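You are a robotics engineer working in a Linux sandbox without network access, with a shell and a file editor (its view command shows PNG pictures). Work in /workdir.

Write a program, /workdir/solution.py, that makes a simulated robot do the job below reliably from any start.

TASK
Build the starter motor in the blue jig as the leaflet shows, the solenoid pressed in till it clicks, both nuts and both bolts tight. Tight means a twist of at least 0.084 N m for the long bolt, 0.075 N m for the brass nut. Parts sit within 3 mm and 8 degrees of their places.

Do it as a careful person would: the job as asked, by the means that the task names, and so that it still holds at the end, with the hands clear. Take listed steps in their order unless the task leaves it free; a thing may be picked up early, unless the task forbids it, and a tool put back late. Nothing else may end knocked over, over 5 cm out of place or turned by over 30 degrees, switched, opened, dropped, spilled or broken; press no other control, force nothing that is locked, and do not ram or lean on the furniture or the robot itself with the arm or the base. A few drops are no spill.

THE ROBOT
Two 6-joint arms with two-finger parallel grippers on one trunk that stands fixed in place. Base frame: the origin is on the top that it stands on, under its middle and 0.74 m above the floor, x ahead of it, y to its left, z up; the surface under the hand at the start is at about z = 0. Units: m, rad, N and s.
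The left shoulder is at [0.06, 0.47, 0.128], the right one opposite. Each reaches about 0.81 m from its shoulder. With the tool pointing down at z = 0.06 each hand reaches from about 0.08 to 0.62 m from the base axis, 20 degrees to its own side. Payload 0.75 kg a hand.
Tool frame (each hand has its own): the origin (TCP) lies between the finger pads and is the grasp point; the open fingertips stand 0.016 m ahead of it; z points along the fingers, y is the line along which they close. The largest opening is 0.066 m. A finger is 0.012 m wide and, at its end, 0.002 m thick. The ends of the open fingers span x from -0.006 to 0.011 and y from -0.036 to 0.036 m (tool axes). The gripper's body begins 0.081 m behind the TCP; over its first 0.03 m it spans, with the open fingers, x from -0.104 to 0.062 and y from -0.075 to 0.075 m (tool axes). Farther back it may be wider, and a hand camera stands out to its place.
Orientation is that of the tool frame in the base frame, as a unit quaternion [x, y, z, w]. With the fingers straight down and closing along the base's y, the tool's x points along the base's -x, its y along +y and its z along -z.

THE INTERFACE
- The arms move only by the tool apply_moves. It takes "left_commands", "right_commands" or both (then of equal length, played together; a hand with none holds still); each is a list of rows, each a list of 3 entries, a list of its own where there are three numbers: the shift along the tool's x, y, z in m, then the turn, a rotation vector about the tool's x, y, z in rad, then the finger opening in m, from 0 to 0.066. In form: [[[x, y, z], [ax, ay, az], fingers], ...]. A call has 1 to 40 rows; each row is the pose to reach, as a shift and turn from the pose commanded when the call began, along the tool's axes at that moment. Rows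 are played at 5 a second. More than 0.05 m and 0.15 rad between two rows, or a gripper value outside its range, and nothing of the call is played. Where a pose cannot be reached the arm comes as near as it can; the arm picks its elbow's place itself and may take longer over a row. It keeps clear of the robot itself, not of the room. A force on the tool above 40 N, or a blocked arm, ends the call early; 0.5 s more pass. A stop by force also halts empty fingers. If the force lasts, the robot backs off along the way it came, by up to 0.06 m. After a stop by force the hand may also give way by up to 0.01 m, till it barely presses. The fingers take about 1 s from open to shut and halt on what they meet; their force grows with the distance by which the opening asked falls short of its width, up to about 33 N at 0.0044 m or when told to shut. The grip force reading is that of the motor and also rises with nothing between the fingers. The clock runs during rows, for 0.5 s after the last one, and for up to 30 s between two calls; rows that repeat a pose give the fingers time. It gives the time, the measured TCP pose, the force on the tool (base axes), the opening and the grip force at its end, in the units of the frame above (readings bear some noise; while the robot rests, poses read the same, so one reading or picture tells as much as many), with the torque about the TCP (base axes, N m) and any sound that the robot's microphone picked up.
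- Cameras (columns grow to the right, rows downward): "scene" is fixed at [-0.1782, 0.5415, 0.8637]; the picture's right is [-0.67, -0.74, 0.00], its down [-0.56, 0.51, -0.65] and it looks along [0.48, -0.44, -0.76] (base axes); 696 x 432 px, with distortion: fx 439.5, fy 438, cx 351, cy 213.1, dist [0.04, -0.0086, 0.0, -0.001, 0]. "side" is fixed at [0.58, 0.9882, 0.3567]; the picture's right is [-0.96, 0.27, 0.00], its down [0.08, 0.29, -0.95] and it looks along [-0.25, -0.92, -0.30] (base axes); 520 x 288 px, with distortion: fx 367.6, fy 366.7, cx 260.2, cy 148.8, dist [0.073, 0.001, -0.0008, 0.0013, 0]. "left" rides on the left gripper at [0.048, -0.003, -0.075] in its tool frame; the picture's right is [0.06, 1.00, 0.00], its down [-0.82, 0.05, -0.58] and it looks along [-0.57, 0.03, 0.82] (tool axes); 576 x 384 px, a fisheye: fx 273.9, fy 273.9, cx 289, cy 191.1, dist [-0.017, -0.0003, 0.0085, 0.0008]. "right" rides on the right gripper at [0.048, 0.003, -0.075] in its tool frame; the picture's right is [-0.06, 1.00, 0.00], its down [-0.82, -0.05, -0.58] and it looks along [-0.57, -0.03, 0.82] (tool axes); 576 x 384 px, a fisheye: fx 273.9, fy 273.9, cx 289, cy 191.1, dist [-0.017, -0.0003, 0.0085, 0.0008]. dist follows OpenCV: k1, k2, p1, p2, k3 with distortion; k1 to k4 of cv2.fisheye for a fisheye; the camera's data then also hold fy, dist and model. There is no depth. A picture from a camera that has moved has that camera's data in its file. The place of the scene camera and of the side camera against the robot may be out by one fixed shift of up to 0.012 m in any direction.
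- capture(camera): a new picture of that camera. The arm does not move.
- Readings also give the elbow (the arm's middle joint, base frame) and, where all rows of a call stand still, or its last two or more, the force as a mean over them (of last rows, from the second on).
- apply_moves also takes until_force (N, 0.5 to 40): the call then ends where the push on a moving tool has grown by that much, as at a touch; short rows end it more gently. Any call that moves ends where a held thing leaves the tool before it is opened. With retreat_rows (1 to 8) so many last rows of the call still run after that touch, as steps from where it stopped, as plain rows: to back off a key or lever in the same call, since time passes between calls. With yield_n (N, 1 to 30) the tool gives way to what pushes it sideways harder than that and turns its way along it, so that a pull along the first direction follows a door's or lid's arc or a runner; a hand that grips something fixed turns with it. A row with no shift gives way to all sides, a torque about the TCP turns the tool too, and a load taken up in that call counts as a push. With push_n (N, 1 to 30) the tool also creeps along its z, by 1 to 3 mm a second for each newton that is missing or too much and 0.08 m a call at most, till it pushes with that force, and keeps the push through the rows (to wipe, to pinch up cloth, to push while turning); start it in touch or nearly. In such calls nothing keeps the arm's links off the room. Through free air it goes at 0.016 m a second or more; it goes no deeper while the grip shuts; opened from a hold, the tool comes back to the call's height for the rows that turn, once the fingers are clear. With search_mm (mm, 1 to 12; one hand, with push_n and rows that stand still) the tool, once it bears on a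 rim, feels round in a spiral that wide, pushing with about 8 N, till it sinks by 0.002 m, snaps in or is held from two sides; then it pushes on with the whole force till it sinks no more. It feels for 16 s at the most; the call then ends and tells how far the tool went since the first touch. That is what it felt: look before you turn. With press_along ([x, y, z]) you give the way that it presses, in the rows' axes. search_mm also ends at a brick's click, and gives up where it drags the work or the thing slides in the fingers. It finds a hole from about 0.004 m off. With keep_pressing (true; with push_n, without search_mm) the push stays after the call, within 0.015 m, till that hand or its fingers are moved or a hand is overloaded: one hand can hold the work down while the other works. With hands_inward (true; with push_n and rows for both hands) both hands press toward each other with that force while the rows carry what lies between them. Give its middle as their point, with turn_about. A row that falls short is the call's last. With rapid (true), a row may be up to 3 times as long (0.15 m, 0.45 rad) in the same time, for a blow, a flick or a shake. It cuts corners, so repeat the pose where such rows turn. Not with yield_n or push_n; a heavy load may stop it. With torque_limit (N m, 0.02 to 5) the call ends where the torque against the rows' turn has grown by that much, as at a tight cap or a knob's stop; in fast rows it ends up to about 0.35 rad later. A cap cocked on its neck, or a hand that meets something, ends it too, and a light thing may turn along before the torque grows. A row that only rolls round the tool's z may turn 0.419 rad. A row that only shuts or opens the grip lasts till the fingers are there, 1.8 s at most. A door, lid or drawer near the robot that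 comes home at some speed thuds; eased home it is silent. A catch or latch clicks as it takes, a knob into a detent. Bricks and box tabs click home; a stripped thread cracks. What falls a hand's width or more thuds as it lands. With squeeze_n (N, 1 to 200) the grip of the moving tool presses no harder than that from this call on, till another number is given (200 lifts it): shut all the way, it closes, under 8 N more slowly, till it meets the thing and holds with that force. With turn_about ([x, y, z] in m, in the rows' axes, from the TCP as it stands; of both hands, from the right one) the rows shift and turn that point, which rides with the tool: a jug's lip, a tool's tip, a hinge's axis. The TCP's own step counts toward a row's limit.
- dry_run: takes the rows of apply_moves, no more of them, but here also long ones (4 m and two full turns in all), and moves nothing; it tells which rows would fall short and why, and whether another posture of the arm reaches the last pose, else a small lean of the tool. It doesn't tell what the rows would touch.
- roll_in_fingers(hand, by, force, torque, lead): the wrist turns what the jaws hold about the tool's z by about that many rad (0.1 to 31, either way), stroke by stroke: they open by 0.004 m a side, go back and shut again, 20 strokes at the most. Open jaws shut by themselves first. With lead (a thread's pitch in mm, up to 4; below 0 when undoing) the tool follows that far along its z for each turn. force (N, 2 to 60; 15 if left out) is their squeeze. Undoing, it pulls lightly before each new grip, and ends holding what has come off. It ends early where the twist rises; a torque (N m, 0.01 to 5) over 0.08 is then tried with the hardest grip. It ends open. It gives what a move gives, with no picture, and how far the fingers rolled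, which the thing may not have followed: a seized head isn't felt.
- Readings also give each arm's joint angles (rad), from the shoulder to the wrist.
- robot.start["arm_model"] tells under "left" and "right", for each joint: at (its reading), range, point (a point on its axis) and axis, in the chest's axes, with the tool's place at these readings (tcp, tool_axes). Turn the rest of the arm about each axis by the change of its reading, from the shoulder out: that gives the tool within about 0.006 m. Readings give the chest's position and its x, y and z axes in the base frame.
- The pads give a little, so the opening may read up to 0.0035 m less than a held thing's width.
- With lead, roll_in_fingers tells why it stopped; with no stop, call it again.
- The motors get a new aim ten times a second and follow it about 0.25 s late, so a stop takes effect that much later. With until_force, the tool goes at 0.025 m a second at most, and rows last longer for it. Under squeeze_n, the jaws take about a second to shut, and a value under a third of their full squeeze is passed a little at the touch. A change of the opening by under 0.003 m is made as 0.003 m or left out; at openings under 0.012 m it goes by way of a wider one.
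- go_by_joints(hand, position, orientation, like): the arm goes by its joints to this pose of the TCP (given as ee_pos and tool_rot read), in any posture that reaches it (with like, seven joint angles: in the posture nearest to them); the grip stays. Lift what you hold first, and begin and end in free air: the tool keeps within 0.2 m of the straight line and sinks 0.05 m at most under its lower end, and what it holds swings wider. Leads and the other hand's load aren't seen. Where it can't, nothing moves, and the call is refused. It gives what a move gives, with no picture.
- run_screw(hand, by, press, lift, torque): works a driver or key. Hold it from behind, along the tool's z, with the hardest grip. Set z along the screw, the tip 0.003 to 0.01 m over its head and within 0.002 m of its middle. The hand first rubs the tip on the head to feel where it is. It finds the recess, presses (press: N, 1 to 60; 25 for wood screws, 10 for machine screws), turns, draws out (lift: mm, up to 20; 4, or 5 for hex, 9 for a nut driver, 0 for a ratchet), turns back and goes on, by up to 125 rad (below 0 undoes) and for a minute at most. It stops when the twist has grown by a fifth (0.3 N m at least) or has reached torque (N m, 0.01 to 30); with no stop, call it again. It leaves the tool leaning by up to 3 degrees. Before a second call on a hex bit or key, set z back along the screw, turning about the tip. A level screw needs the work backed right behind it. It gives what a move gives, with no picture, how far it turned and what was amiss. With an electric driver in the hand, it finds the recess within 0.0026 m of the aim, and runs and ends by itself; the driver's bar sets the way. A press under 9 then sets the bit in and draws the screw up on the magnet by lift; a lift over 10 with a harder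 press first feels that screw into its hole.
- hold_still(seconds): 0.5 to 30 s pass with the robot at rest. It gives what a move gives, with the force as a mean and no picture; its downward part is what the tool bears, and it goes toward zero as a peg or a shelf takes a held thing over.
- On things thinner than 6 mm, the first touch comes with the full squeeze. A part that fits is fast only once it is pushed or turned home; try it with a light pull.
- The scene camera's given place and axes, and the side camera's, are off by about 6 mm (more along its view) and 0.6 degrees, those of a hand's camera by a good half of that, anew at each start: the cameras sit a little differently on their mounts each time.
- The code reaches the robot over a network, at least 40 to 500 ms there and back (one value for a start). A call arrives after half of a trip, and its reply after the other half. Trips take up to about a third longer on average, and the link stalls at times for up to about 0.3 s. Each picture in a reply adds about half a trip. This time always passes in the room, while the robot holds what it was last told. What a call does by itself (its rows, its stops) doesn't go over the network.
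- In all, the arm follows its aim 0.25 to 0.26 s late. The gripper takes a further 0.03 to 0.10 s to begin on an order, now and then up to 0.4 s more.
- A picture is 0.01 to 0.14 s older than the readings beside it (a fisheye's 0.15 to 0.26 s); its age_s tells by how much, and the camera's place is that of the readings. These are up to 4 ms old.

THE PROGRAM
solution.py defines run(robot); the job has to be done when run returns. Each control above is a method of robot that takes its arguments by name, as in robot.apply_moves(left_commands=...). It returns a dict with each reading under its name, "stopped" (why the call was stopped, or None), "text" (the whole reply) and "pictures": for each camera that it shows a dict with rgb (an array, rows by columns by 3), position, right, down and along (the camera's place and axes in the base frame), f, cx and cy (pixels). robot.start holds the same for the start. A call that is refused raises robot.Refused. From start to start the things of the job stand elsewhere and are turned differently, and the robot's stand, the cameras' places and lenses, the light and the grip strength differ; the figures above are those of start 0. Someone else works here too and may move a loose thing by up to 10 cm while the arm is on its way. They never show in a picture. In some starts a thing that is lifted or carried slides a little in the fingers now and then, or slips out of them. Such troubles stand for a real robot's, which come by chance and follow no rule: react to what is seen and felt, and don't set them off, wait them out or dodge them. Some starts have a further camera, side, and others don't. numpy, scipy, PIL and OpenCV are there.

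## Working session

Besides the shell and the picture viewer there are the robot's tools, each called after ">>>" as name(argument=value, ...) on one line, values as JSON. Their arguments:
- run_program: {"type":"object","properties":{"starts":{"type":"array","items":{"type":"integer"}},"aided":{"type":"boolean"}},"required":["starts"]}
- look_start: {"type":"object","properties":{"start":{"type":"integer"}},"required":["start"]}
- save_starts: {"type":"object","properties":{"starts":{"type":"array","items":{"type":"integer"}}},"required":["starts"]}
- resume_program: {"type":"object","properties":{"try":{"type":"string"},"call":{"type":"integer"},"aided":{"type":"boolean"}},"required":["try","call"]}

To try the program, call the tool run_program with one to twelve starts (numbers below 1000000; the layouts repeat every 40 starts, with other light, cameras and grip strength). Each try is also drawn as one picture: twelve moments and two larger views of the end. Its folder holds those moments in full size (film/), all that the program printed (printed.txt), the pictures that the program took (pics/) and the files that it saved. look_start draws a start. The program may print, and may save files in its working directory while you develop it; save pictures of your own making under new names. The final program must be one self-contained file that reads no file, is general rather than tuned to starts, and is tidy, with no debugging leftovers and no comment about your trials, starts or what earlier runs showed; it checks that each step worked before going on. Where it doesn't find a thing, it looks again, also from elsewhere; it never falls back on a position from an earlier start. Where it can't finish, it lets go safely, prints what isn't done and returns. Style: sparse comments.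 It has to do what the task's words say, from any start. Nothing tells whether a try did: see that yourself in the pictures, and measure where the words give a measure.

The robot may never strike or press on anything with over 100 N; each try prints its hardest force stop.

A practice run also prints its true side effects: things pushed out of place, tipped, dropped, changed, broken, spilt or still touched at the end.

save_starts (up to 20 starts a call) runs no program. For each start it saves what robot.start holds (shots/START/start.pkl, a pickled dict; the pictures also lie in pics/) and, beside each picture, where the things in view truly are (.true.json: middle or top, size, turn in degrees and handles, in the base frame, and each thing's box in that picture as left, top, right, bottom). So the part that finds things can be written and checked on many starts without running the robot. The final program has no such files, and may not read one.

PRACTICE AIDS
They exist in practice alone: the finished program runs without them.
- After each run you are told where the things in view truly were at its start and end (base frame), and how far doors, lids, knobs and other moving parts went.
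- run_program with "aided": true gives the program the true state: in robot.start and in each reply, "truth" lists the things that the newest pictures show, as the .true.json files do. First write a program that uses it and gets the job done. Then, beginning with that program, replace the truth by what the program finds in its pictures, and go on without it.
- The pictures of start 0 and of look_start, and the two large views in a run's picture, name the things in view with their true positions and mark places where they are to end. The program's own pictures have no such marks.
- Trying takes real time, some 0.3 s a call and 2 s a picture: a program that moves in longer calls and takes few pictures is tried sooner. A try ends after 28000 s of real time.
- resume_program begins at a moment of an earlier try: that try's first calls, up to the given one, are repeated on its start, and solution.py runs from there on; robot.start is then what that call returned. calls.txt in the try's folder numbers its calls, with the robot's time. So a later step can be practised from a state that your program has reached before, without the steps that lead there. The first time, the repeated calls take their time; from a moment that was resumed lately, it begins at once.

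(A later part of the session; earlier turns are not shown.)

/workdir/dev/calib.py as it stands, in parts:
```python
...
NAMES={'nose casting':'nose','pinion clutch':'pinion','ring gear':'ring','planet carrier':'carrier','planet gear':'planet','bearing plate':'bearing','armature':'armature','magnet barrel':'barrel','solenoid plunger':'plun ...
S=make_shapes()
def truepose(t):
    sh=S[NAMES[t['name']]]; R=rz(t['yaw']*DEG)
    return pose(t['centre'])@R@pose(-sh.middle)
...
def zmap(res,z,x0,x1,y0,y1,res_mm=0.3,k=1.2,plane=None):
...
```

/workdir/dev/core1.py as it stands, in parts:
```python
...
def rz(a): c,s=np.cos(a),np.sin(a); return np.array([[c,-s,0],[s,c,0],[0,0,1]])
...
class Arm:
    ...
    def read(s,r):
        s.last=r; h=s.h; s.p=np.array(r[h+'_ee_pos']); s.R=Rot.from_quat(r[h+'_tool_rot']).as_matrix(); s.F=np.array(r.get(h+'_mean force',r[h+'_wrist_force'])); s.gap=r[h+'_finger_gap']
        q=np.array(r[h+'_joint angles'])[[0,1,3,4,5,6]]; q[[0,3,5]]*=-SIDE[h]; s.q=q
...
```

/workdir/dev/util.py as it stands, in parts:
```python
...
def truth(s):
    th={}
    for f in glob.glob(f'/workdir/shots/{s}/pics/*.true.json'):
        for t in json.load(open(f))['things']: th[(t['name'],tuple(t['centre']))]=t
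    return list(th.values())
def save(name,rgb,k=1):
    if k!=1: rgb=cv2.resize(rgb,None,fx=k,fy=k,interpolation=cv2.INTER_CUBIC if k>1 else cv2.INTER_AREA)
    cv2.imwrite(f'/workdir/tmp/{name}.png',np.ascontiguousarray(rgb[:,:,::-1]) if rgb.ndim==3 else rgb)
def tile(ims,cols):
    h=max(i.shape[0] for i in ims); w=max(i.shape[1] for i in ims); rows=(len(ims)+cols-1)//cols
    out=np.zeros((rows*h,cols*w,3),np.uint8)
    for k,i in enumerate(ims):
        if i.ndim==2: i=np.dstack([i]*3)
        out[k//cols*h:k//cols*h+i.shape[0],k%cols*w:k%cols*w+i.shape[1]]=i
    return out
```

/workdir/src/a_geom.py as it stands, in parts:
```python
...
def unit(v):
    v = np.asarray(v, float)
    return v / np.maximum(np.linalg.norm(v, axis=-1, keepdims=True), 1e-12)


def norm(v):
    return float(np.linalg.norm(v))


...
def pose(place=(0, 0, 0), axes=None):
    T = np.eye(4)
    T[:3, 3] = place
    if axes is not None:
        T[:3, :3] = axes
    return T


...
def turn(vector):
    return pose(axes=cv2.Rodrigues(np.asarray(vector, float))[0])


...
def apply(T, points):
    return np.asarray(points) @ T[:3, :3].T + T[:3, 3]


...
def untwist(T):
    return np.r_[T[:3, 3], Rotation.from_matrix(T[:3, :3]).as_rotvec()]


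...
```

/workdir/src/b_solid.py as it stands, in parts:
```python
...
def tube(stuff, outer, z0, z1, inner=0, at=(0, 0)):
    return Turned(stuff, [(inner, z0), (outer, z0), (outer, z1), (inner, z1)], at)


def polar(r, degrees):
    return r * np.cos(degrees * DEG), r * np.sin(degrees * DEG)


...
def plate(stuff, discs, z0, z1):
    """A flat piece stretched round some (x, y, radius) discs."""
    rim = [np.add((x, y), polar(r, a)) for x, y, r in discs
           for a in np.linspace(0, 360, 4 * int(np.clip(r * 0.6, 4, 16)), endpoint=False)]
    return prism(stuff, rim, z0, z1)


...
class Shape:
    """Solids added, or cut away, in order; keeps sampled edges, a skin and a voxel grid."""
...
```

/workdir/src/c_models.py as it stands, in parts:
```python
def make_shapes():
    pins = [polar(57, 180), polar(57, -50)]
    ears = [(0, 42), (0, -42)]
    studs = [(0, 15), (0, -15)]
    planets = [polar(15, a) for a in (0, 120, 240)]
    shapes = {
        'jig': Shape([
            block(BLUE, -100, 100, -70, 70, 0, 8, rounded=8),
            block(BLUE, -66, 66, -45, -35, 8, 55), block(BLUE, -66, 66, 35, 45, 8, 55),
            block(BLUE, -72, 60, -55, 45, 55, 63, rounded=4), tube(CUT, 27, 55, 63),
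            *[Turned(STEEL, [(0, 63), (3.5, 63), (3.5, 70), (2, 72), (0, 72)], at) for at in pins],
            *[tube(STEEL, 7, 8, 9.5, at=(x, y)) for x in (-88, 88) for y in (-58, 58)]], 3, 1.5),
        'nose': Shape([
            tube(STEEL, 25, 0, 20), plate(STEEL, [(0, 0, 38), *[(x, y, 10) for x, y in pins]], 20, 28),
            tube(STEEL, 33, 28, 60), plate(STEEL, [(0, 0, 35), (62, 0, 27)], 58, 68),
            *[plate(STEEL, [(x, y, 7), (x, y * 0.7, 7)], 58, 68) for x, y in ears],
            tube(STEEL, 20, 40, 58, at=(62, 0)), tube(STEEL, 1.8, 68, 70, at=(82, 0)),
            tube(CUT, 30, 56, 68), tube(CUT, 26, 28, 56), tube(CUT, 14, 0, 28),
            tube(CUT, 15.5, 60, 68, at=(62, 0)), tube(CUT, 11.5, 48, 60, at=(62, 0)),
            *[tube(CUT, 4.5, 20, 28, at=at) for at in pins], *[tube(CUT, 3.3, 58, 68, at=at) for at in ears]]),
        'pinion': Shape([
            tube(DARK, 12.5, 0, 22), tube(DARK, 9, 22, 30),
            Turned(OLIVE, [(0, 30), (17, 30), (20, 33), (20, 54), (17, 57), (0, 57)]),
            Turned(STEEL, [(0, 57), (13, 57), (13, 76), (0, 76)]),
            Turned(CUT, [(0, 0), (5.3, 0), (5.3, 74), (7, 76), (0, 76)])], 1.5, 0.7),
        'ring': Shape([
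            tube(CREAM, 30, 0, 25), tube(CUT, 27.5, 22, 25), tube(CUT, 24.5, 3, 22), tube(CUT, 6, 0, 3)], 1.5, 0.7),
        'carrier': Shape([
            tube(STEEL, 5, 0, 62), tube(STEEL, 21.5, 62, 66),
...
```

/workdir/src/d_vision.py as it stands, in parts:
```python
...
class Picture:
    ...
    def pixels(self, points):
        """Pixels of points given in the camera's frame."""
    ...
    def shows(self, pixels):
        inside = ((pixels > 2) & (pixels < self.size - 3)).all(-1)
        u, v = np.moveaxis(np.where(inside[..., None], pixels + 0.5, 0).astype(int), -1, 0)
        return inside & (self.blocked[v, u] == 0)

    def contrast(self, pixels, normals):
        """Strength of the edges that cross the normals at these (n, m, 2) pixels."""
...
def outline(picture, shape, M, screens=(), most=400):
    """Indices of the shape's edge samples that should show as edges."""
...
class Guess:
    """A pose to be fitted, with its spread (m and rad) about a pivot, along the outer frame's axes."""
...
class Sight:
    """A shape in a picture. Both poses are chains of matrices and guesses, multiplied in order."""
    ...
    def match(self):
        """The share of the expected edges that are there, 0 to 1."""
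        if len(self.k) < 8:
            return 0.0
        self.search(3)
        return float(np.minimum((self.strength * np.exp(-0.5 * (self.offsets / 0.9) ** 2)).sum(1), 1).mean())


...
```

```bash
cd /workdir && cat dev/util.py dev/lib.py dev/calib.py dev/core1.py dev/e4.py
```

```text
import numpy as np, cv2, json, pickle, glob, os
from scipy.spatial.transform import Rotation as Rot
np.set_printoptions(precision=4,suppress=True,linewidth=170)
def loadpic(path):
    d=json.load(open(path[:-4]+'.json')); d['rgb']=cv2.imread(path)[:,:,::-1].copy()
    for k in ('position','right','down','along','dist'): d[k]=np.array(d[k],float)
    return d
def camR(p): return np.array([p['right'],p['down'],p['along']]).T
def project(p,X):
    X=np.asarray(X,float); c=(X-p['position'])@camR(p); k=p['dist']
    if p['model']=='fisheye':
        r=np.hypot(c[...,0],c[...,1]); th=np.arctan2(r,c[...,2]); t2=th*th
        s=th*(1+t2*(k[0]+t2*(k[1]+t2*(k[2]+t2*k[3]))))/np.maximum(r,1e-12)
        x,y=c[...,0]*s,c[...,1]*s
    else:
        a,b=c[...,0]/c[...,2],c[...,1]/c[...,2]; r2=a*a+b*b; s=1+r2*(k[0]+r2*(k[1]+r2*k[4]))
        x=a*s+2*k[2]*a*b+k[3]*(r2+2*a*a); y=b*s+k[2]*(r2+2*b*b)+2*k[3]*a*b
    return np.stack([p['cx']+p['f']*x,p['cy']+p['fy']*y],-1)
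def ray(p,uv):
    uv=np.asarray(uv,float); x=(uv[...,0]-p['cx'])/p['f']; y=(uv[...,1]-p['cy'])/p['fy']; k=p['dist']
    if p['model']=='fisheye':
        td=np.hypot(x,y); th=td.copy()
        for _ in range(8):
            t2=th*th; th=td/(1+t2*(k[0]+t2*(k[1]+t2*(k[2]+t2*k[3]))))
        s=np.sin(th)/np.maximum(td,1e-12); c=np.stack([x*s,y*s,np.cos(th)],-1)
    else:
        a,b=x.copy(),y.copy()
        for _ in range(10):
            r2=a*a+b*b; s=1+r2*(k[0]+r2*(k[1]+r2*k[4]))
            a,b=(x-2*k[2]*a*b-k[3]*(r2+2*a*a))/s,(y-k[2]*(r2+2*b*b)-2*k[3]*a*b)/s
        c=np.stack([a,b,np.ones_like(a)],-1); c/=np.linalg.norm(c,axis=-1,keepdims=True)
    return c@camR(p).T
def onplane(p,uv,z=0):
    d=ray(p,uv); return p['position']+d*((z-p['position'][2])/d[...,2])[...,None]
def ortho(p,x0,x1,y0,y1,res=0.001,z=0):
    xs=np.arange(x1,x0,-res); ys=np.arange(y1,y0,-res)
    X=np.stack([*np.meshgrid(xs,ys,indexing='ij'),np.full((len(xs),len(ys)),z)],-1)
    uv=project(p,X).astype(np.float32)
    return cv2.remap(p['rgb'],uv[...,0],uv[...,1],cv2.INTER_CUBIC)
def start(s): return pickle.load(open(f'/workdir/shots/{s}/start.pkl','rb'))
def truth(s):
    th={}
    for f in glob.glob(f'/workdir/shots/{s}/pics/*.true.json'):
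        for t in json.load(open(f))['things']: th[(t['name'],tuple(t['centre']))]=t
    return list(th.values())
def save(name,rgb,k=1):
    if k!=1: rgb=cv2.resize(rgb,None,fx=k,fy=k,interpolation=cv2.INTER_CUBIC if k>1 else cv2.INTER_AREA)
    cv2.imwrite(f'/workdir/tmp/{name}.png',np.ascontiguousarray(rgb[:,:,::-1]) if rgb.ndim==3 else rgb)
def tile(ims,cols):
    h=max(i.shape[0] for i in ims); w=max(i.shape[1] for i in ims); rows=(len(ims)+cols-1)//cols
    out=np.zeros((rows*h,cols*w,3),np.uint8)
    for k,i in enumerate(ims):
        if i.ndim==2: i=np.dstack([i]*3)
        out[k//cols*h:k//cols*h+i.shape[0],k%cols*w:k%cols*w+i.shape[1]]=i
    return out
import glob,pickle,json,time,sys,os
for _f in sorted(glob.glob('/workdir/src/[a-d]_*.py')): exec(compile(open(_f).read(),_f,'exec'))
np.set_printoptions(precision=2,suppress=True,linewidth=170)
from util import save,tile,start,truth,loadpic
def crop(pic,M,shape,n=300,half=None,marks=(),gamma=0.75,centre=None):
    c=apply(M,shape.middle if centre is None else centre); half=half or shape.radius*1.0
    d=unit(c); up=M[:3,2]
    if abs(d@up)>0.97: up=np.array([0,1.,0])
    r=unit(np.cross(d,up)); dn=np.cross(d,r); f=half/norm(c)
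    u,v=np.meshgrid(np.linspace(-f,f,n),np.linspace(-f,f,n))
    uv=pic.pixels(d+u[...,None]*r+v[...,None]*dn).astype('f4')
    im=(255*(cv2.remap(pic.rgb,uv,None,cv2.INTER_CUBIC)/255.)**gamma).astype(np.uint8)
    for P,col in marks:
        q=np.c_[P@r,P@dn]/(P@d)[:,None]; q=((q/f+1)/2*(n-1)).round().astype(int)
        q=q[((q>=0)&(q<n-1)).all(1)]; im[q[:,1],q[:,0]]=col; im[q[:,1],q[:,0]+1]=col
    return im
def draw(s,n=300,**kw):
    M=s.relative(); k=outline(s.picture,s.shape,M,[(sh,inv(s.product(s.camera))@s.product(ch)) for sh,ch in s.screens],most=3000)
    return crop(s.picture,M,s.shape,n,marks=[(apply(M,s.shape.points[k]),(255,0,0))],**kw)
def label(im,t):
    cv2.putText(im,str(t),(2,12),0,0.42,(0,0,0),3); cv2.putText(im,str(t),(2,12),0,0.42,(255,255,0),1); return im
from lib import *
NAMES={'nose casting':'nose','pinion clutch':'pinion','ring gear':'ring','planet carrier':'carrier','planet gear':'planet','bearing plate':'bearing','armature':'armature','magnet barrel':'barrel','solenoid plunger':'plunger','brush plate':'brushes','brush cover':'cover','new solenoid':'solenoid','long bolt':'bolt'}
S=make_shapes()
def truepose(t):
    sh=S[NAMES[t['name']]]; R=rz(t['yaw']*DEG)
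    return pose(t['centre'])@R@pose(-sh.middle)
def block_fingers(pic,gap=0.066):
    k=gap/0.066
    for s in (-1,1):
        poly=np.array([(78*k,135),(72*k,170),(125,384),(300,384),(300,160),(200,170)]); poly[:,0]=289+s*poly[:,0]
        cv2.fillPoly(pic.blocked,[poly.astype(np.int32)],1)
def views(name,starts=(10,14,24,38),maxtilt=2):
    out=[]
    for s in starts:
        for n,yaw,tilt,p in pickle.load(open(f'../runs/009_start{s}/log.pkl','rb'))+(pickle.load(open('../runs/007_start10/log.pkl','rb')) if s==10 else []):
            if NAMES.get(n)!=name: continue
            pic=Picture(p); block_fingers(pic)
            ts=[t for t in truth(s) if t['name']==n and t['tilt']<=maxtilt]
            if not ts: continue
            t=min(ts,key=lambda t:norm(pic.pixels(apply(inv(pic.given),t['centre']))-[289,120]))
            if norm(pic.pixels(apply(inv(pic.given),t['centre']))-[289,115])>30: continue
            out.append((s,pic,t))
    return out
def solve(name,**kw):
    res=[]
    for s,pic,t in views(name,**kw):
        sh=S[name]; M0=inv(pic.given)@truepose(t); best=None
        for sc in (0.94,0.97,1,1.03,1.06):
            M=pose(apply(M0,sh.middle)*(sc-1))@M0
            r=slide(pic,sh,M,36)
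            if best is None or r[0]>best[0]: best=r
        g=Guess(best[1],0.005,0.04,sh.middle); si=Sight(pic,[],sh,[g]); fit([si],[g],(3,2.5,2,1.5,1,0.7)); res.append((s,si,si.match()))
    return res
def tomo(res,rmax,z0,z1,at=(0,0),res_mm=0.2,thr=0.0):
    r,z=np.meshgrid(np.arange(0.3,rmax,res_mm),np.arange(z1,z0,-res_mm)); acc=np.zeros(r.shape)
    for s,si,m in res:
        if m<thr: continue
        M=si.relative(); pic=si.picture; gx,gy=pic.slopes
        for a in np.linspace(0,2*np.pi,40,endpoint=False):
            P=np.stack([r*np.cos(a)+at[0],r*np.sin(a)+at[1],z],-1)*MM; t=np.array([-np.sin(a),np.cos(a),0])*1e-5
            uv=pic.pixels(apply(M,P)); n=unit(pic.pixels(apply(M,P+t))-uv)[...,::-1]*[1,-1]; w=uv.astype('f4')
            X=cv2.remap(gx,w,None,1); Y=cv2.remap(gy,w,None,1); nx,ny=n[...,:1],n[...,1:]
            g=np.sqrt(np.maximum(((X*nx+Y*ny)**2-4*(Y*nx-X*ny)**2).sum(-1),0)); acc+=g/(g+12)
    acc-=0.8*cv2.GaussianBlur(acc,(0,0),12); return acc,r,z
if __name__=='__main__':
    ims=[]
    for name in sys.argv[2:]:
        res=solve(name); print(name,[(s,round(m,2)) for s,_,m in res]); k=int(sys.argv[1])
        res=[res[i] for i in np.linspace(0,len(res)-1,k).astype(int)]
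        ims+=[label(draw(si,360),f'{s} {m:.2f}') for s,si,m in res]
    save('o',tile(ims,4))
def show_map(acc,xs,ys,k,title='',segs=()):
    a=acc-np.percentile(acc,25); a=np.clip(a/np.percentile(a,99.7),0,1)
    im=cv2.cvtColor(cv2.resize((a*255).astype(np.uint8),None,fx=k,fy=k,interpolation=cv2.INTER_CUBIC),cv2.COLOR_GRAY2RGB)
    px=lambda x:int(round(((x-xs[0])/(xs[1]-xs[0])+0.5)*k-0.5)); py=lambda y:int(round(((y-ys[0])/(ys[1]-ys[0])+0.5)*k-0.5))
    st=5 if abs(xs[1]-xs[0])/k<0.16 else 10
    for x in range(-200,200,st):
        if xs.min()<=x<=xs.max():
            cv2.putText(im,str(x),(px(x)-6,im.shape[0]-3),0,0.35,(0,255,255),1)
            for y in range(-200,200,st):
                if ys.min()<=y<=ys.max(): cv2.drawMarker(im,(px(x),py(y)),(0,160,255),cv2.MARKER_CROSS,3)
    for y in range(-200,200,st):
        if ys.min()<=y<=ys.max(): cv2.putText(im,str(y),(0,py(y)+3),0,0.35,(0,255,255),1)
    for x,y in segs: cv2.circle(im,(px(x),py(y)),2,(255,0,0),-1)
    return label(im,title)
def rzmap(res,rmax,z0,z1,at=(0,0),k=1.6,title='',res_mm=0.2):
    acc,r,z=tomo(res,rmax,z0,z1,at,res_mm); sh=res[0][1].shape
    pts=[p for s in sh.solids if isinstance(s,Turned) and norm(s.at-at)<0.6 for p in s.outline if p[0]>0]
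    return show_map(acc,r[0],z[:,0],k,title,pts)
def zmap(res,z,x0,x1,y0,y1,res_mm=0.3,k=1.2,plane=None):
    x,y=np.meshgrid(np.arange(x0,x1,res_mm),np.arange(y1,y0,-res_mm)); acc=0
    for s,si,m in res:
        P=np.stack([x,y,x*0+z] if plane is None else ([x,x*0+z,y] if plane=='y' else [x*0+z,x,y]),-1)*MM; uv=si.picture.pixels(apply(si.relative(),P)).astype('f4')
        g=np.sqrt(sum((cv2.remap(g,uv,None,1)**2).sum(-1) for g in si.picture.slopes)); acc=acc+g/(g+10)
    sh=res[0][1].shape; ax={None:2,'y':1,'x':0}[plane]; P=sh.points[sh.crease&(abs(sh.points[:,ax]/MM-z)<1.2)]/MM
    im=show_map(acc,x[0],y[:,0],k,f'{plane or "z"}={z}')
    for p in np.delete(P,ax,1):
        u,v=int(round((p[0]-x0)/res_mm*k)),int(round((y1-p[1])/res_mm*k))
        if 0<=u<im.shape[1] and 0<=v<im.shape[0]: im[v,u]=(255,0,0)
    return im
def row(ims):
    h=max(i.shape[0] for i in ims); return np.hstack([np.pad(i,((0,h-i.shape[0]),(0,4),(0,0))) for i in ims])
def col(ims):
    h=max(i.shape[1] for i in ims); return np.vstack([np.pad(i,((0,4),(0,h-i.shape[1]),(0,0))) for i in ims])
import numpy as np, cv2, time, pickle
from scipy.spatial.transform import Rotation as Rot
np.set_printoptions(precision=4,suppress=True,linewidth=170)
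SIDE = {'left': 1.0, 'right': -1.0}
UPPER = np.hypot(0.0596, 0.3); BEND = np.arctan2(0.0596, 0.3); FORE = 0.3; WRIST = 0.1997
DOWN = np.diag([-1.0, 1.0, -1.0])
CAM=np.array([0.048,0,-0.075])
def rx(a): c,s=np.cos(a),np.sin(a); return np.array([[1,0,0],[0,c,-s],[0,s,c]])
def ry(a): c,s=np.cos(a),np.sin(a); return np.array([[c,0,s],[0,1,0],[-s,0,c]])
def rz(a): c,s=np.cos(a),np.sin(a); return np.array([[c,-s,0],[s,c,0],[0,0,1]])
def shoulder(h): return np.array([0.06, 0.47*SIDE[h], 0.128])
def ik(h,p,R):
    w=p-WRIST*R[:,2]-shoulder(h); d=np.linalg.norm(w)
    if d>UPPER+FORE-0.002 or d<0.05: return None
    az=np.arctan2(w[1],w[0]); el=np.arctan2(np.hypot(w[0],w[1]),w[2])
    a=np.arccos(np.clip((UPPER**2+d*d-FORE**2)/(2*UPPER*d),-1,1)); b=np.arccos(np.clip((d*d-UPPER**2-FORE**2)/(2*UPPER*FORE),-1,1))
    q1=el-a-BEND; q3=b+BEND
    M=(rz(az)@ry(q1+q3)).T@R
    q5=np.arccos(np.clip(M[2,2],-1,1)); q4=np.arctan2(M[1,2],M[0,2]); q6=np.arctan2(M[2,1],-M[2,0])
    return np.array([az,q1,q3,q4,q5,q6])
def fk(h,q):
    R=rz(q[0])@ry(q[1]); p=shoulder(h)+R@[0.0596,0,0.3]; R=R@ry(q[2]); p=p+R[:,2]*FORE; R=R@rz(q[3])@ry(q[4])@rz(q[5])
    return p+R[:,2]*WRIST,R
def ok(q): return q is not None and -1.8<q[1]<1.21 and q[2]<3.09 and abs(q[3])<3.0 and 0.15<q[4]<2.17 and abs(q[5])<3.0
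class Arm:
    def __init__(s,robot,h): s.r=robot; s.h=h; s.g=0.066; s.read(robot.start); s.cp,s.cR=s.p,s.R
    def read(s,r):
        s.last=r; h=s.h; s.p=np.array(r[h+'_ee_pos']); s.R=Rot.from_quat(r[h+'_tool_rot']).as_matrix(); s.F=np.array(r.get(h+'_mean force',r[h+'_wrist_force'])); s.gap=r[h+'_finger_gap']
        q=np.array(r[h+'_joint angles'])[[0,1,3,4,5,6]]; q[[0,3,5]]*=-SIDE[h]; s.q=q
    def play(s,poses,**kw):
        while poses:
            part,poses=poses[:40],poses[40:]
            rows=[[list(s.cR.T@(p-s.cp)),list(Rot.from_matrix(s.cR.T@R).as_rotvec()),s.g] for p,R in part]
            r=s.r.apply_moves(**{s.h+'_commands':rows},**kw); s.read(r); s.cp,s.cR=part[-1]
            if r['stopped'] or 'short' in r['text']: print('stopped',r['stopped'],r['text'][:300]); s.cp,s.cR=s.p,s.R; break
        return r
    def go(s,p,R=None,g=None,step=0.04,hold=1,**kw):
        R=s.cR if R is None else R; p=np.array(p,float)
        if g is not None: s.g=g
        rv=Rot.from_matrix(s.cR.T@R).as_rotvec()
        n=int(max(1,np.ceil(np.linalg.norm(p-s.cp)/step),np.ceil(np.linalg.norm(rv)/0.14)))
        ps=[(s.cp+(p-s.cp)*(i+1)/n,s.cR@Rot.from_rotvec(rv*(i+1)/n).as_matrix()) for i in range(n)]
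        return s.play(ps+[ps[-1]]*hold,**kw)
    def jgo(s,p,R,g=None,hold=1,zmin=0.17):
        if g is not None: s.g=g
        q1=ik(s.h,np.array(p,float),R); q0=ik(s.h,s.cp,s.cR); q0=s.q if q0 is None else q0
        for n in range(1,200):
            ps=[fk(s.h,q0+(q1-q0)*i/n) for i in range(n+1)]
            if all(np.linalg.norm(a[0]-b[0])<0.045 and Rot.from_matrix(a[1].T@b[1]).magnitude()<0.14 for a,b in zip(ps,ps[1:])): break
        return s.play(ps[1:]+[ps[-1]]*hold)
    def snap(s):
        r=s.r.capture(camera=s.h); p=dict(r['pictures'][s.h]); p.update(q=s.q,tp=s.p,tR=s.R,gap=s.gap,hand=s.h,truth=r.get('truth'),cq=ik(s.h,s.cp,s.cR)); return p
import os,socket
def run(robot):
    arms={h:Arm(robot,h) for h in SIDE}
    th={}
    for t in robot.start['truth']: th[(t['name'],tuple(t['centre']))]=t
    print(os.cpu_count(),socket.gethostname(),os.getcwd(),os.path.exists('/workdir/dev'))
    L,R=arms['left'],arms['right']
    R.jgo([0.33,-0.45,0.28],DOWN); L.jgo([0.33,0.45,0.28],DOWN)
    log=[]
    items=[(n,np.array(c),t['foot_top_z'][1]) for (n,c),t in th.items()]
    tops=[(np.array(c),t['foot_top_z'][1],max(t['size'][:2])/2) for (n,c),t in th.items()]+[(np.array([0.31,0,0]),0.075,0.17)]
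    seen=set()
    def free(p,T):
        pts=np.array([[x,y,z] for x,y,z in [(0,0.036,0.016),(0,-0.036,0.016),(0,.06,-.04),(0,-.06,-.04)]+[(x,y,-0.081) for x in (-.104,-.02,.062) for y in (-.075,0,.075)]+[(0.05,0,-0.2),(0.05,0,-0.14)]])@T.T+p
        if pts[:,2].min()<0.045: return False
        if ((abs(pts[:,1]+0.03)<0.3)&(pts[:,0]>0.49+0.55*pts[:,2])).any(): return False
        return all(not((np.linalg.norm((pts-c)[:,:2],axis=1)<r+0.04)&(pts[:,2]<top+0.02)).any() for c,top,r in tops)
    for h in SIDE:
      A=arms[h]
      for n,c,top in items:
        if n in seen or (h=='left')!=(c[1]>0): continue
        if n=='planet gear' or n=='long bolt': seen.add(n)
        az=np.arctan2(*(c-shoulder(h))[1::-1])
        for yaw,tilt in ((0,0.3),(0,-0.3),(0,-0.8),(1.3,-0.5),(-1.3,-0.5),(2.6,-0.1)):
            done=False
            for dist in (0.11,0.13,0.15,0.17,0.19,0.22):
                T=rz(az+yaw)@ry(tilt)@DOWN
                d=T@np.array([-np.sin(0.36),0,np.cos(0.36)])
                p=c-d*(dist+max(0,max(th[(n,tuple(c))]['size'])-0.05)*0.7)-T@CAM
                hi=p-T[:,2]*0.06; hi[2]=max(hi[2],0.16)
                if free(p,T) and ok(ik(h,p,T)) and ok(ik(h,hi,T)): done=True; break
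            if not done: continue
            A.jgo(hi,T,hold=0); A.go(p,T); log.append((n,yaw,tilt,A.snap())); A.go(hi,hold=0)
      A.jgo([0.33,0.45*SIDE[h],0.28],DOWN)
    if th[list(th)[0]]['centre'][0]==0.315:
        L.jgo([0.28,0.07,0.2],rz(-1.0)@DOWN)
        for yaw in (0,0.6,1.2,-0.6,-1.2,-2.1,2.1):
            L.jgo([0.28,0.07,0.2],rz(-0.5+yaw)@DOWN,g=0.04)
            T=rz(np.pi/2-0.2)@ry(-1.0)@DOWN; d=T@np.array([-np.sin(0.3),0,np.cos(0.3)])
            R.jgo(np.array([0.28,0.07,0.23])-d*0.22-T@CAM,T); p=R.snap(); p['other']=(L.p,L.R); log.append(('finger',yaw,0,p))
        R.jgo([0.33,-0.45,0.28],DOWN)
    tr=[]
    for h in SIDE:
        A=arms[h]; T=rz(-SIDE[h])@ry(-0.5)@DOWN; A.jgo([0.3,0.0,0.2],T); q0=ik(h,A.cp,A.cR)
        for d in list(range(3,22,3))+list(range(18,-22,-3))+list(range(-18,10,3)):
            q=q0+d*0.001; A.play([fk(h,q)]*2); tr.append((h,q,A.q,A.p,A.R,A.F,A.last['time']))
        A.jgo([0.33,0.45*SIDE[h],0.28],DOWN)
    pickle.dump(log,open('log.pkl','wb')); pickle.dump(tr,open('tr.pkl','wb'))
```

View /workdir/start0/pics/000_scene.png

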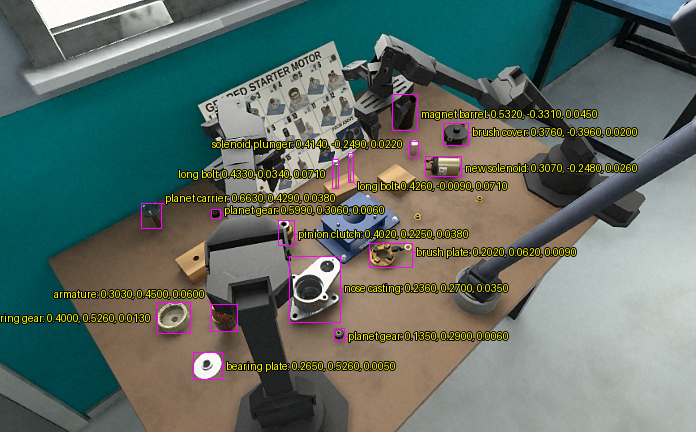

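```bash
cd /workdir && ls tmp; cat dev/leaf.py dev/show.py; ls runs/009_start10 runs/009_start10/film | head -40; cat shots/10/pics/000_scene.true.json | head -c 1500
```

```text
lay.py
lay2.py
o.png
o2.png
scene0.png
scene1.png
scene2.png
scene3.png
from util import *
fs=sorted(glob.glob('../runs/006_start10/pics/0[0-9][0-9]_*.png'))
fs=[f for f in fs if '/000' not in f]
b=np.array([0.535,0,0]); up=np.array([0.15,0,0.25]); up/=np.linalg.norm(up)
ys=np.repeat([0.17,0.10,0.04,-0.03,-0.09,-0.15],3)
out=[]
for f,y in zip(fs,ys):
    p=loadpic(f)
    c=p['position']; n=np.array([-up[2],0,up[0]]); d=ray(p,np.array([289,100.])); X0=c+d*((b-c)@n)/(d@n)
    u,v=np.meshgrid(np.arange(-0.05,0.05,0.00025),np.arange(-0.045,0.045,0.00025))
    X=X0+u[...,None]*[0,-1,0]-v[...,None]*up
    uv=project(p,X).astype(np.float32)
    out.append(cv2.remap(p['rgb'],uv[...,0],uv[...,1],cv2.INTER_CUBIC))
save('o',tile([out[i] for i in [0,3,6,1,4,7,2,5,8]],3))
save('o2',tile([out[i+9] for i in [0,3,6,1,4,7,2,5,8]],3))
from util import *
import sys
def L(s): return pickle.load(open(f'../runs/009_start{s}/log.pkl','rb'))
def rect(p,d,fov,n=300):
    d=d/np.linalg.norm(d); r=np.cross(d,[0,0,1.]) if abs(d[2])<0.97 else -p['right']; r=r-d*(r@d); r/=np.linalg.norm(r); dn=np.cross(d,r)
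    u,v=np.meshgrid(np.linspace(-fov,fov,n),np.linspace(-fov,fov,n))
    uv=project(p,p['position']+d+u[...,None]*r+v[...,None]*dn).astype(np.float32)
    return cv2.remap(p['rgb'],uv[...,0],uv[...,1],cv2.INTER_CUBIC)
if __name__=='__main__':
    ims=[]
    for a in sys.argv[1:]:
        s,n,f,idx=a.split(':'); c=[x for x in L(s) if x[0].endswith(n)]
        print(a,[(x[1],x[2]) for x in c])
        for i in idx:
            if int(i)>=len(c): continue
            p=c[int(i)][3]; im=rect(p,ray(p,np.array([289,118.])),float(f)); im=(255*(im/255.)**0.75).astype(np.uint8); cv2.putText(im,f'{s} {i}',(2,12),0,0.4,(255,255,0),1); ims.append(im)
    save('o',tile(ims,5))
runs/009_start10:
calls.txt
film
film.png
log.pkl
pics
printed.txt
solution.py
tr.pkl

runs/009_start10/film:
00_0s.png
01_22s.png
02_48s.png
03_70s.png
04_98s.png
05_121s.png
06_149s.png
07_189s.png
08_241s.png
09_301s.png
10_374s.png
11_452s.png
{"time_s": 0.0, "things": [{"name": "nose casting", "centre": [0.315, 0.212, 0.035], "size": [0.156, 0.104, 0.07], "yaw": -102.0, "tilt": 0, "foot_top_z": [0.0, 0.07], "box": [306, 287, 338, 345]}, {"name": "pinion clutch", "centre": [0.567, 0.224, 0.038], "size": [0.04, 0.04, 0.076], "yaw": -176.0, "tilt": 0, "foot_top_z": [0.0, 0.076], "box": [193, 229, 216, 261]}, {"name": "ring gear", "centre": [0.583, 0.362, 0.013], "size": [0.06, 0.06, 0.025], "yaw": -61.0, "tilt": 0, "foot_top_z": [0.0, 0.025], "box": [126, 275, 162, 310]}, {"name": "planet carrier", "centre": [0.252, 0.357, 0.038], "size": [0.043, 0.043, 0.076], "yaw": 127.0, "tilt": 0, "foot_top_z": [0.0, 0.077]}, {"name": "planet gear", "centre": [0.239, 0.086, 0.006], "size": [0.018, 0.018, 0.012], "yaw": -24.0, "tilt": 0, "foot_top_z": [0.0, 0.012], "box": [372, 306, 383, 319]}, {"name": "planet gear", "centre":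 [0.184, 0.111, 0.006], "size": [0.018, 0.018, 0.012], "yaw": 162.0, "tilt": 0, "foot_top_z": [0.0, 0.012], "box": [385, 334, 397, 347]}, {"name": "planet gear", "centre": [0.206, 0.251, 0.006], "size": [0.018, 0.018, 0.012], "yaw": 96.0, "tilt": 0, "foot_top_z": [0.0, 0.012], "box": [325, 380, 333, 395]}, {"name": "bearing plate", "centre": [0.442, 0.015, 0.005], "size": [0.054, 0.054, 0.01], "yaw": 166.0, "tilt": 0, "foot_top_z": [0.0, 0.01], "box": [321, 221, 341, 240]}, {"name": "armature", "centre": [0.472, 0.42, 0.06], "size": [0.045, 0.045, 0.12], "yaw": -100.0, "tilt": 0, "foot_top_z": [0.0, 0.12], 
```

```bash
cd /workdir/dev && python3 leaf.py && echo ok
```

```text
ok
```

View /workdir/tmp/o.png

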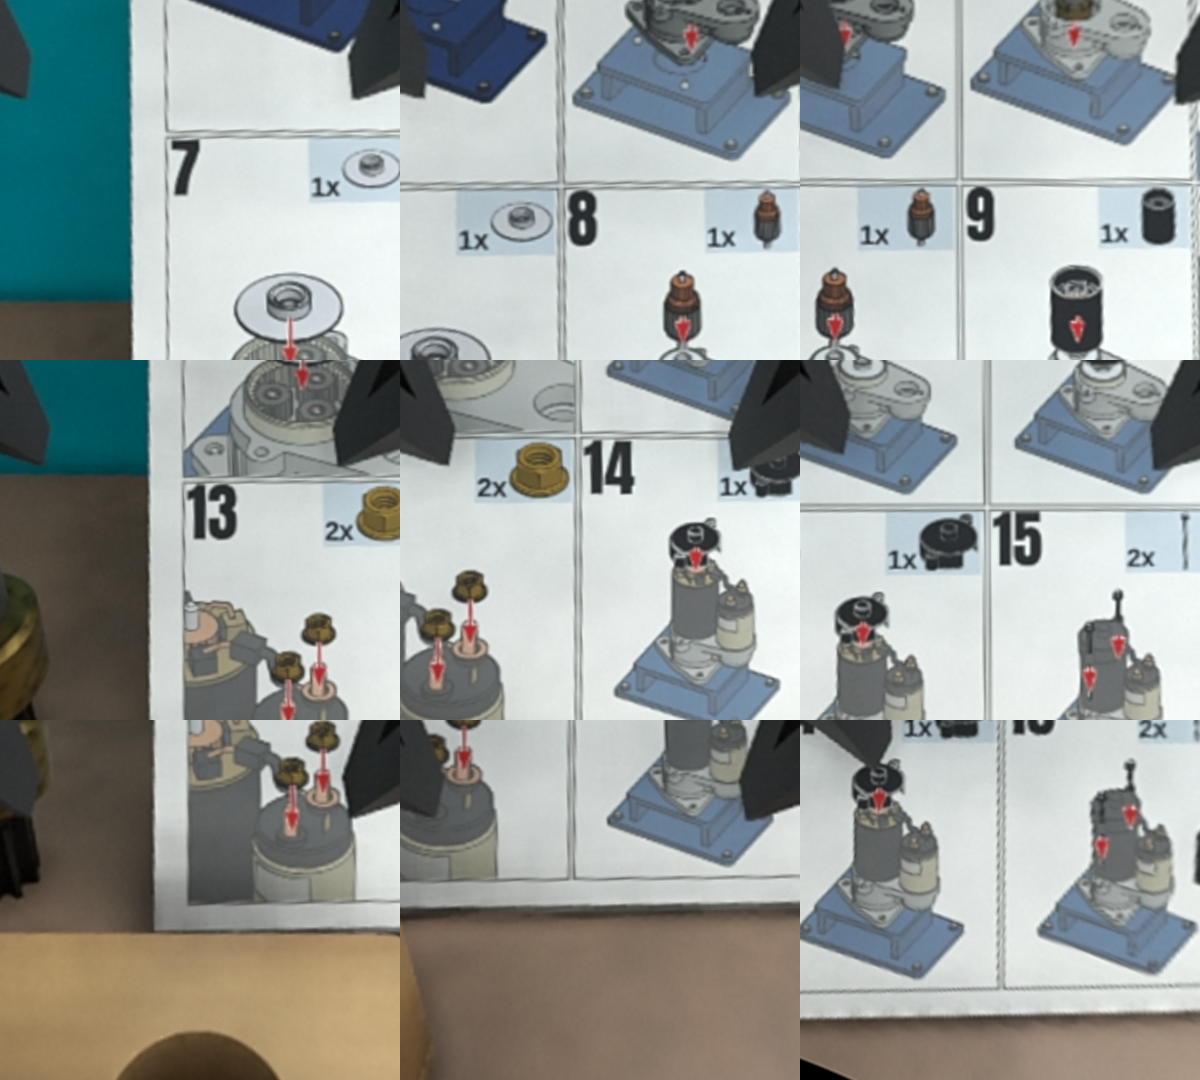

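View /workdir/tmp/o2.png

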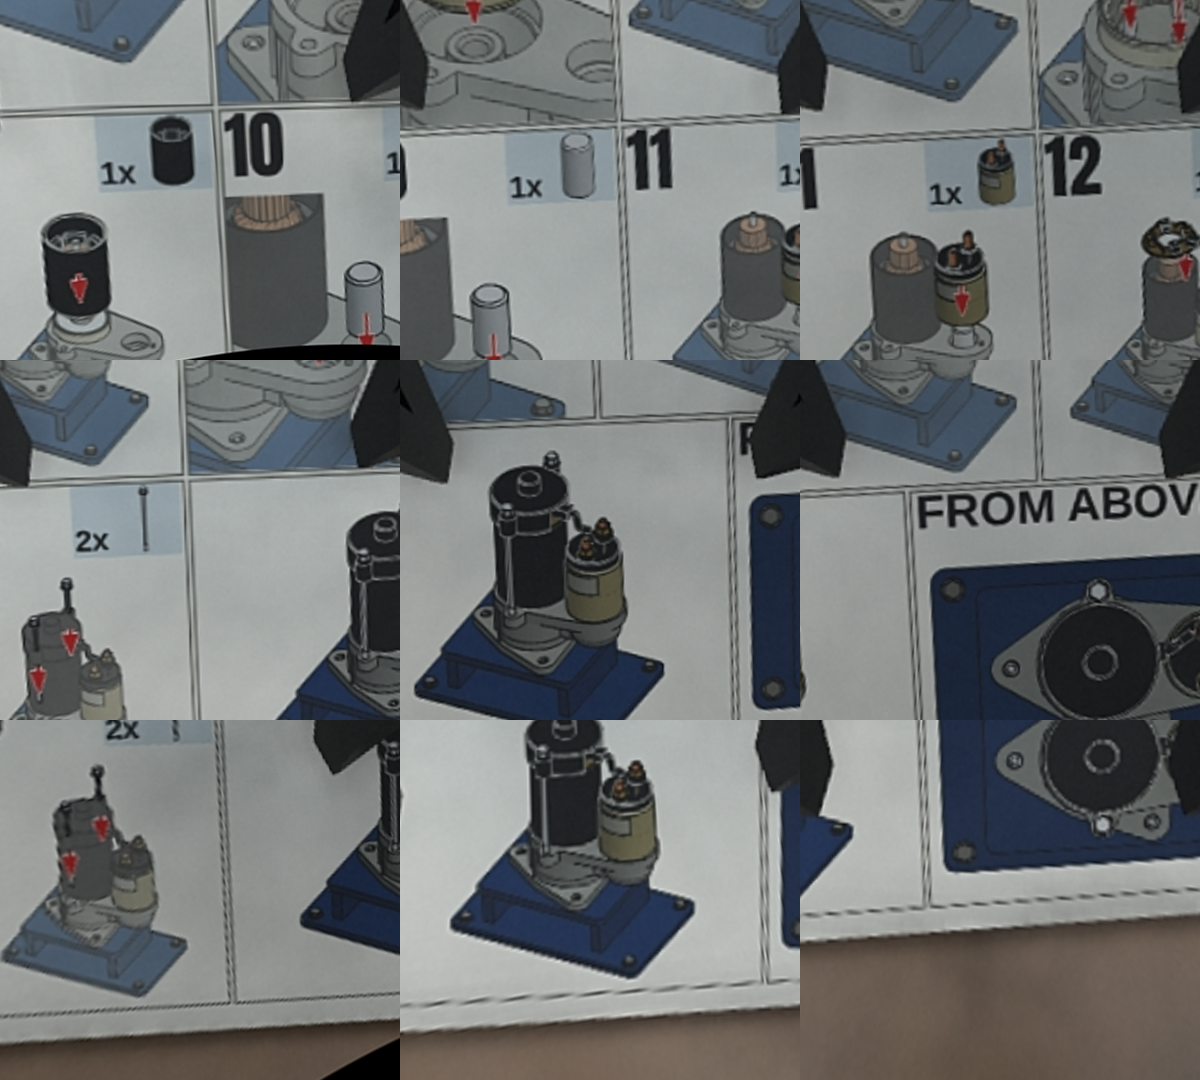

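```bash
cd /workdir/dev && cat e3.py && cat > t1.py <<'E'
from calib import *
log=pickle.load(open('../runs/008_start10/log.pkl','rb'))
print(type(log[0]), [ (type(x)) for x in log[:2]], log[0].keys() if isinstance(log[0],dict) else '')
ims=[]
for p in log[:40:5]:
    ims.append(p['rgb'])
save('o',tile(ims[:6],3),0.8)
E
python3 t1.py
```

```text
def run(robot):
    t0=time.time()
    arms={h:Arm(robot,h) for h in SIDE}
    arms['right'].jgo([0.33,-0.45,0.28],DOWN); arms['left'].jgo([0.33,0.45,0.28],DOWN)
    log=[]; rng=np.random.default_rng(1); c=np.array([0.33,0.05,0.03])
    for h in SIDE:
        A=arms[h]; az=np.arctan2(*(c-shoulder(h))[1::-1]); k=0
        while k<16:
            T=rz(az+rng.uniform(-0.8,0.8))@ry(rng.uniform(-0.8,0.1))@rz(rng.uniform(-2.8,2.8))@DOWN
            d=T@np.array([-np.sin(0.3),0,np.cos(0.3)]); p=c-d*rng.uniform(0.2,0.4)-T@CAM
            if p[2]<0.17 or p[0]>0.42 or p[0]<0.15 or not ok(ik(h,p,T)): continue
            A.jgo(p,T); log.append(A.snap()); k+=1
        if h=='left':
            A.jgo([0.33,0.05,0.18],rz(az)@DOWN)
            p0=A.cp.copy(); tr=[]
            for ax in range(3):
                for d in [0.5,1,1.5,2,3,4,5,4,3,2,1,0,-1,-2,-3,0]:
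                    A.go(p0+np.eye(3)[ax]*d*1e-3); tr.append([*(A.cp-p0)*1e3,*(A.p-p0)*1e3,*A.F])
            pickle.dump(tr,open('tr.pkl','wb'))
        A.jgo([0.33,0.45*SIDE[h],0.28],DOWN)
    for h in SIDE:
        for g in (0.066,0.04,0.02,0.0):
            arms[h].go(arms[h].cp,g=g,hold=5); log.append(arms[h].snap())
    pickle.dump(log,open('log.pkl','wb'))
    print(t0%1000,time.time()%1000)
<class 'dict'> [<class 'dict'>, <class 'dict'>] dict_keys(['position', 'right', 'down', 'along', 'f', 'cx', 'cy', 'fy', 'dist', 'model', 'age_s', 'rgb', 'q', 'tp', 'tR', 'gap', 'hand', 'truth', 'cq'])
```

View /workdir/tmp/o.png

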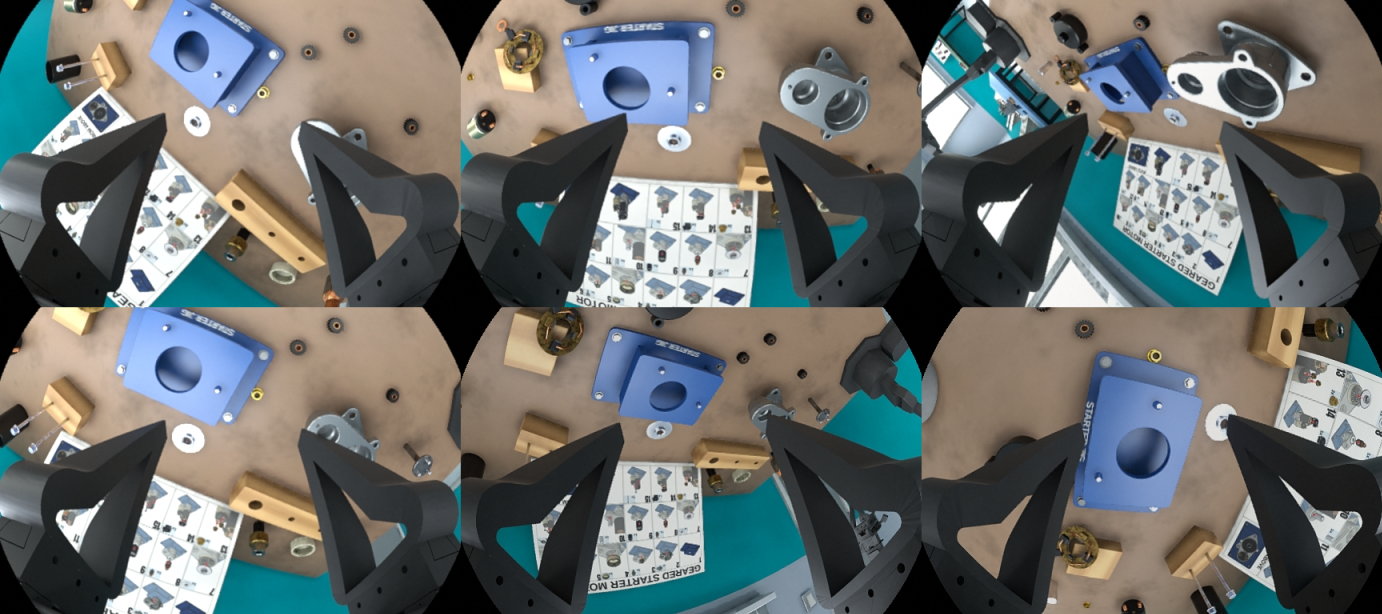

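```bash
cd /workdir && python3 - <<'E'
import re
s=open('src/c_models.py').read()
s=s.replace("pins = [polar(57, 180), polar(57, -50)]","pins = [polar(52, 180), polar(52, -55)]")
a=s.index("        'nose': Shape(["); b=s.index("        'pinion'")
s=s[:a]+"""        'nose': Shape([
            tube(STEEL, 25, 0, 15), plate(STEEL, [(0, 0, 38), *[(x, y, 11.5) for x, y in pins]], 15, 23),
            tube(STEEL, 33, 23, 60), plate(STEEL, [(0, 0, 36), (64, 0, 28)], 60, 70),
            *[plate(STEEL, [(x, y, 7.8), (x, y * 0.75, 10)], 60, 70) for x, y in ears],
            tube(STEEL, 20, 40, 60, at=(64, 0)), tube(STEEL, 2, 70, 72, at=(84, 0)),
            tube(CUT, 31, 58, 70), tube(CUT, 27, 34, 58), tube(CUT, 22, 31, 34), tube(CUT, 14, 0, 31),
            tube(CUT, 15.5, 61, 70, at=(64, 0)), tube(CUT, 12, 43, 61, at=(64, 0)),
            *[tube(CUT, 4.9, 15, 23, at=at) for at in pins], *[tube(CUT, 3.8, 60, 70, at=at) for at in ears]]),
"""+s[b:]
open('src/c_models.py','w').write(s)
E
cd dev && cat > wcam.py <<'E'
from calib import *
def mask_fingers(pic,gap=0.066):
    k=gap/0.066
    for s in (-1,1):
        poly=np.array([(76*k,137),(76*k,170),(128,384),(300,384),(300,185),(235,185),(100,140)]); poly[:,0]=289+s*poly[:,0]
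        cv2.fillPoly(pic.blocked,[poly.astype(np.int32)],1)
def world_cam(p,s,extra=(),rel=None):
    pic=Picture(p); mask_fingers(pic)
    things=[(S[NAMES[t['name']]],truepose(t),t['name']) for t in truth(s) if t['tilt']<=1 and t['name'] in NAMES and t['name'] not in('long bolt',)]+list(extra)
    things=[x for x in things if pic.shows(pic.pixels(apply(inv(pic.given)@x[1],x[0].middle))) and norm(apply(x[1],x[0].middle)-pic.given[:3,3])<0.5]
    if len(things)<3: return None
    P=[];Tn=[];W=[]
    for sh,T,_ in things:
        M=inv(pic.given)@T; k=outline(pic,sh,M,most=60)
        if len(k): P.append(apply(M,sh.points[k])); Tn.append(sh.tangents[k]@M[:3,:3].T)
    P=np.concatenate(P); Tn=np.concatenate(Tn)
    n=unit(pic.pixels(P+Tn*1e-5)-pic.pixels(P))[:,::-1]*[1,-1]
    best=(0,None); st=np.arange(-0.11,0.111,0.008)
    Rs=np.array([turn((a,b,0))[:3,:3] for a in st for b in st])
    for c in np.arange(-0.08,0.081,0.016):
        Q=np.einsum('rij,nj->nri',Rs,P@rz(c)[:3,:3].T); g=pic.contrast(pic.pixels(Q),n); sc=(g/(g+6)).mean(0)
        if sc.max()>best[0]: best=(sc.max(),pose(axes=Rs[sc.argmax()])@rz(c))
    g=Guess(pic.given@inv(best[1]),0.01,0.05); ss=[Sight(pic,[g],sh,[T]) for sh,T,_ in things]
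    fit(ss,[g],(4,3,2.5,2,1.5,1,0.7)); m=[x.match() for x in ss]
    return pic,g,ss,m
if __name__=='__main__':
    out=[]
    for s in (10,5,3,22):
        log=pickle.load(open(f'../runs/008_start{s}/log.pkl','rb'))[:32]
        for i,p in enumerate(log):
            r=world_cam(p,s)
            if r is None: continue
            pic,g,ss,m=r; d=untwist(inv(pic.given)@g.T)
            if s==10: print(i,p['hand'],len(ss),np.round(np.mean(m),2),d[:3]*1e3,d[3:]/DEG)
            out.append((s,i,g.T,np.mean(m),len(ss)))
    pickle.dump(out,open('wcam.pkl','wb'))
E
time python3 wcam.py
```

```text
0 left 5 0.48 [ 1.7514 30.7988 -1.5596] [ 5.8891 -1.6218 -4.6103]
1 left 5 0.43 [18.4779  2.2131 -2.706 ] [ 3.5394 -3.7945 -5.6544]
2 left 5 0.58 [-4.1188  1.1871 -4.2238] [-0.2921  2.4318  1.0478]
4 left 6 0.54 [-0.6989  4.8663 -7.5461] [-0.8235 -2.2059 -1.6141]
5 left 4 0.57 [ 3.5183 -3.3289 -9.3125] [-0.9691 -2.5693 -1.9714]
6 left 6 0.55 [-9.6504 -3.2587 -5.952 ] [-1.2805 -0.7222 -1.1869]
7 left 3 0.57 [-6.2622  0.5867 -7.9825] [-0.8125 -0.9345 -0.8761]
8 left 4 0.59 [-16.1051   3.9637  -8.6776] [-0.6183 -0.3934 -0.5134]
9 left 5 0.58 [-3.4776  0.7198 -5.0609] [-1.5851 -0.8017 -1.2001]
10 left 4 0.5 [-4.0026  1.6811 -4.2729] [-0.8518  1.0284  0.4658]
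11 left 5 0.57 [ 6.5846  1.1472 -4.5994] [-2.0761  0.2009  0.2136]
12 left 6 0.61 [-7.1283 -0.3171 -3.3146] [0.1095 2.6648 1.1538]
13 left 5 0.5 [ -1.2615   5.3136 -11.8332] [ 3.0714 -0.606  -0.8008]
14 left 4 0.59 [-7.3553  1.5841 -6.9119] [-0.8451 -0.8053 -0.7673]
15 left 6 0.6 [ 6.838  -2.4133 -8.1449] [ 0.2038 -3.0349 -1.9601]
16 right 3 0.52 [  5.535  -11.8926 -16.6666] [-6.7064 -0.532  -0.5278]
17 right 4 0.53 [-7.5636 12.3523 11.3099] [ 0.9187 -2.8773  1.5387]
18 right 6 0.57 [5.8854 2.2933 3.2671] [-1.5111 -0.7681  2.392 ]
19 right 5 0.51 [ 8.1029 14.8628 10.9329] [-0.0907 -3.7322  0.1103]
20 right 4 0.63 [-12.0806 -12.6729  -0.4991] [ 0.1498 -1.4897  2.336 ]
21 right 4 0.69 [-4.9637  1.5586  1.8925] [ 2.3239 -1.5852  1.835 ]
22 right 3 0.62 [14.854  -6.3564  8.9172] [-1.1966 -0.9963  3.3158]
23 right 6 0.6 [-3.8298  8.2732  3.8016] [ 1.7648 -2.708   0.4765]
24 right 4 0.6 [16.6229 -5.7432  3.7367] [-0.2658 -1.301   3.0314]
25 right 3 0.62 [-3.2593  1.4261 15.4265] [-1.2944 -2.2606  1.4342]
26 right 5 0.68 [ 2.2994 -8.7845 -0.1142] [-1.8645  0.6539  3.0967]
27 right 8 0.53 [-1.9411 -3.3647 -3.7365] [0.4183 1.5102 3.1679]
28 right 5 0.6 [-16.2464  14.142    7.0722] [ 1.5263 -0.9084  1.2358]
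29 right 4 0.64 [ -7.4719 -12.6721  -4.4111] [0.3746 0.2155 2.1382]
30 right 4 0.43 [-5.3657 -7.2672  0.5011] [ 2.1511 -2.4087  2.74  ]
31 right 4 0.56 [ 2.6573 -4.5496 16.2831] [-3.5056 -1.2208  1.1081]
real	0m29.062s
user	0m26.680s
sys	0m2.500s
```

```bash
cd /workdir/dev && cat > t2.py <<'E'
from wcam import *
class FS:
    def __init__(s,pic,M,shape): s.picture=pic; s.M=M; s.shape=shape
    def relative(s): return s.M
log=pickle.load(open('../runs/008_start10/log.pkl','rb'))
res=[]
for s,i,T,m,n in pickle.load(open('wcam.pkl','rb')):
    if s==10 and m>0.56 and n>=4:
        pic=Picture(log[i]); res.append((s,FS(pic,inv(T)@pose((0.31,-0.04,0))@rz(-np.pi/2),S['jig']),m))
print(len(res))
ims=[zmap(res,z,-130,130,-90,90,0.6,1) for z in (0,8,50,56,62,68)]
save('o',tile(ims,3))
E
python3 t2.py
```

```text
17
```

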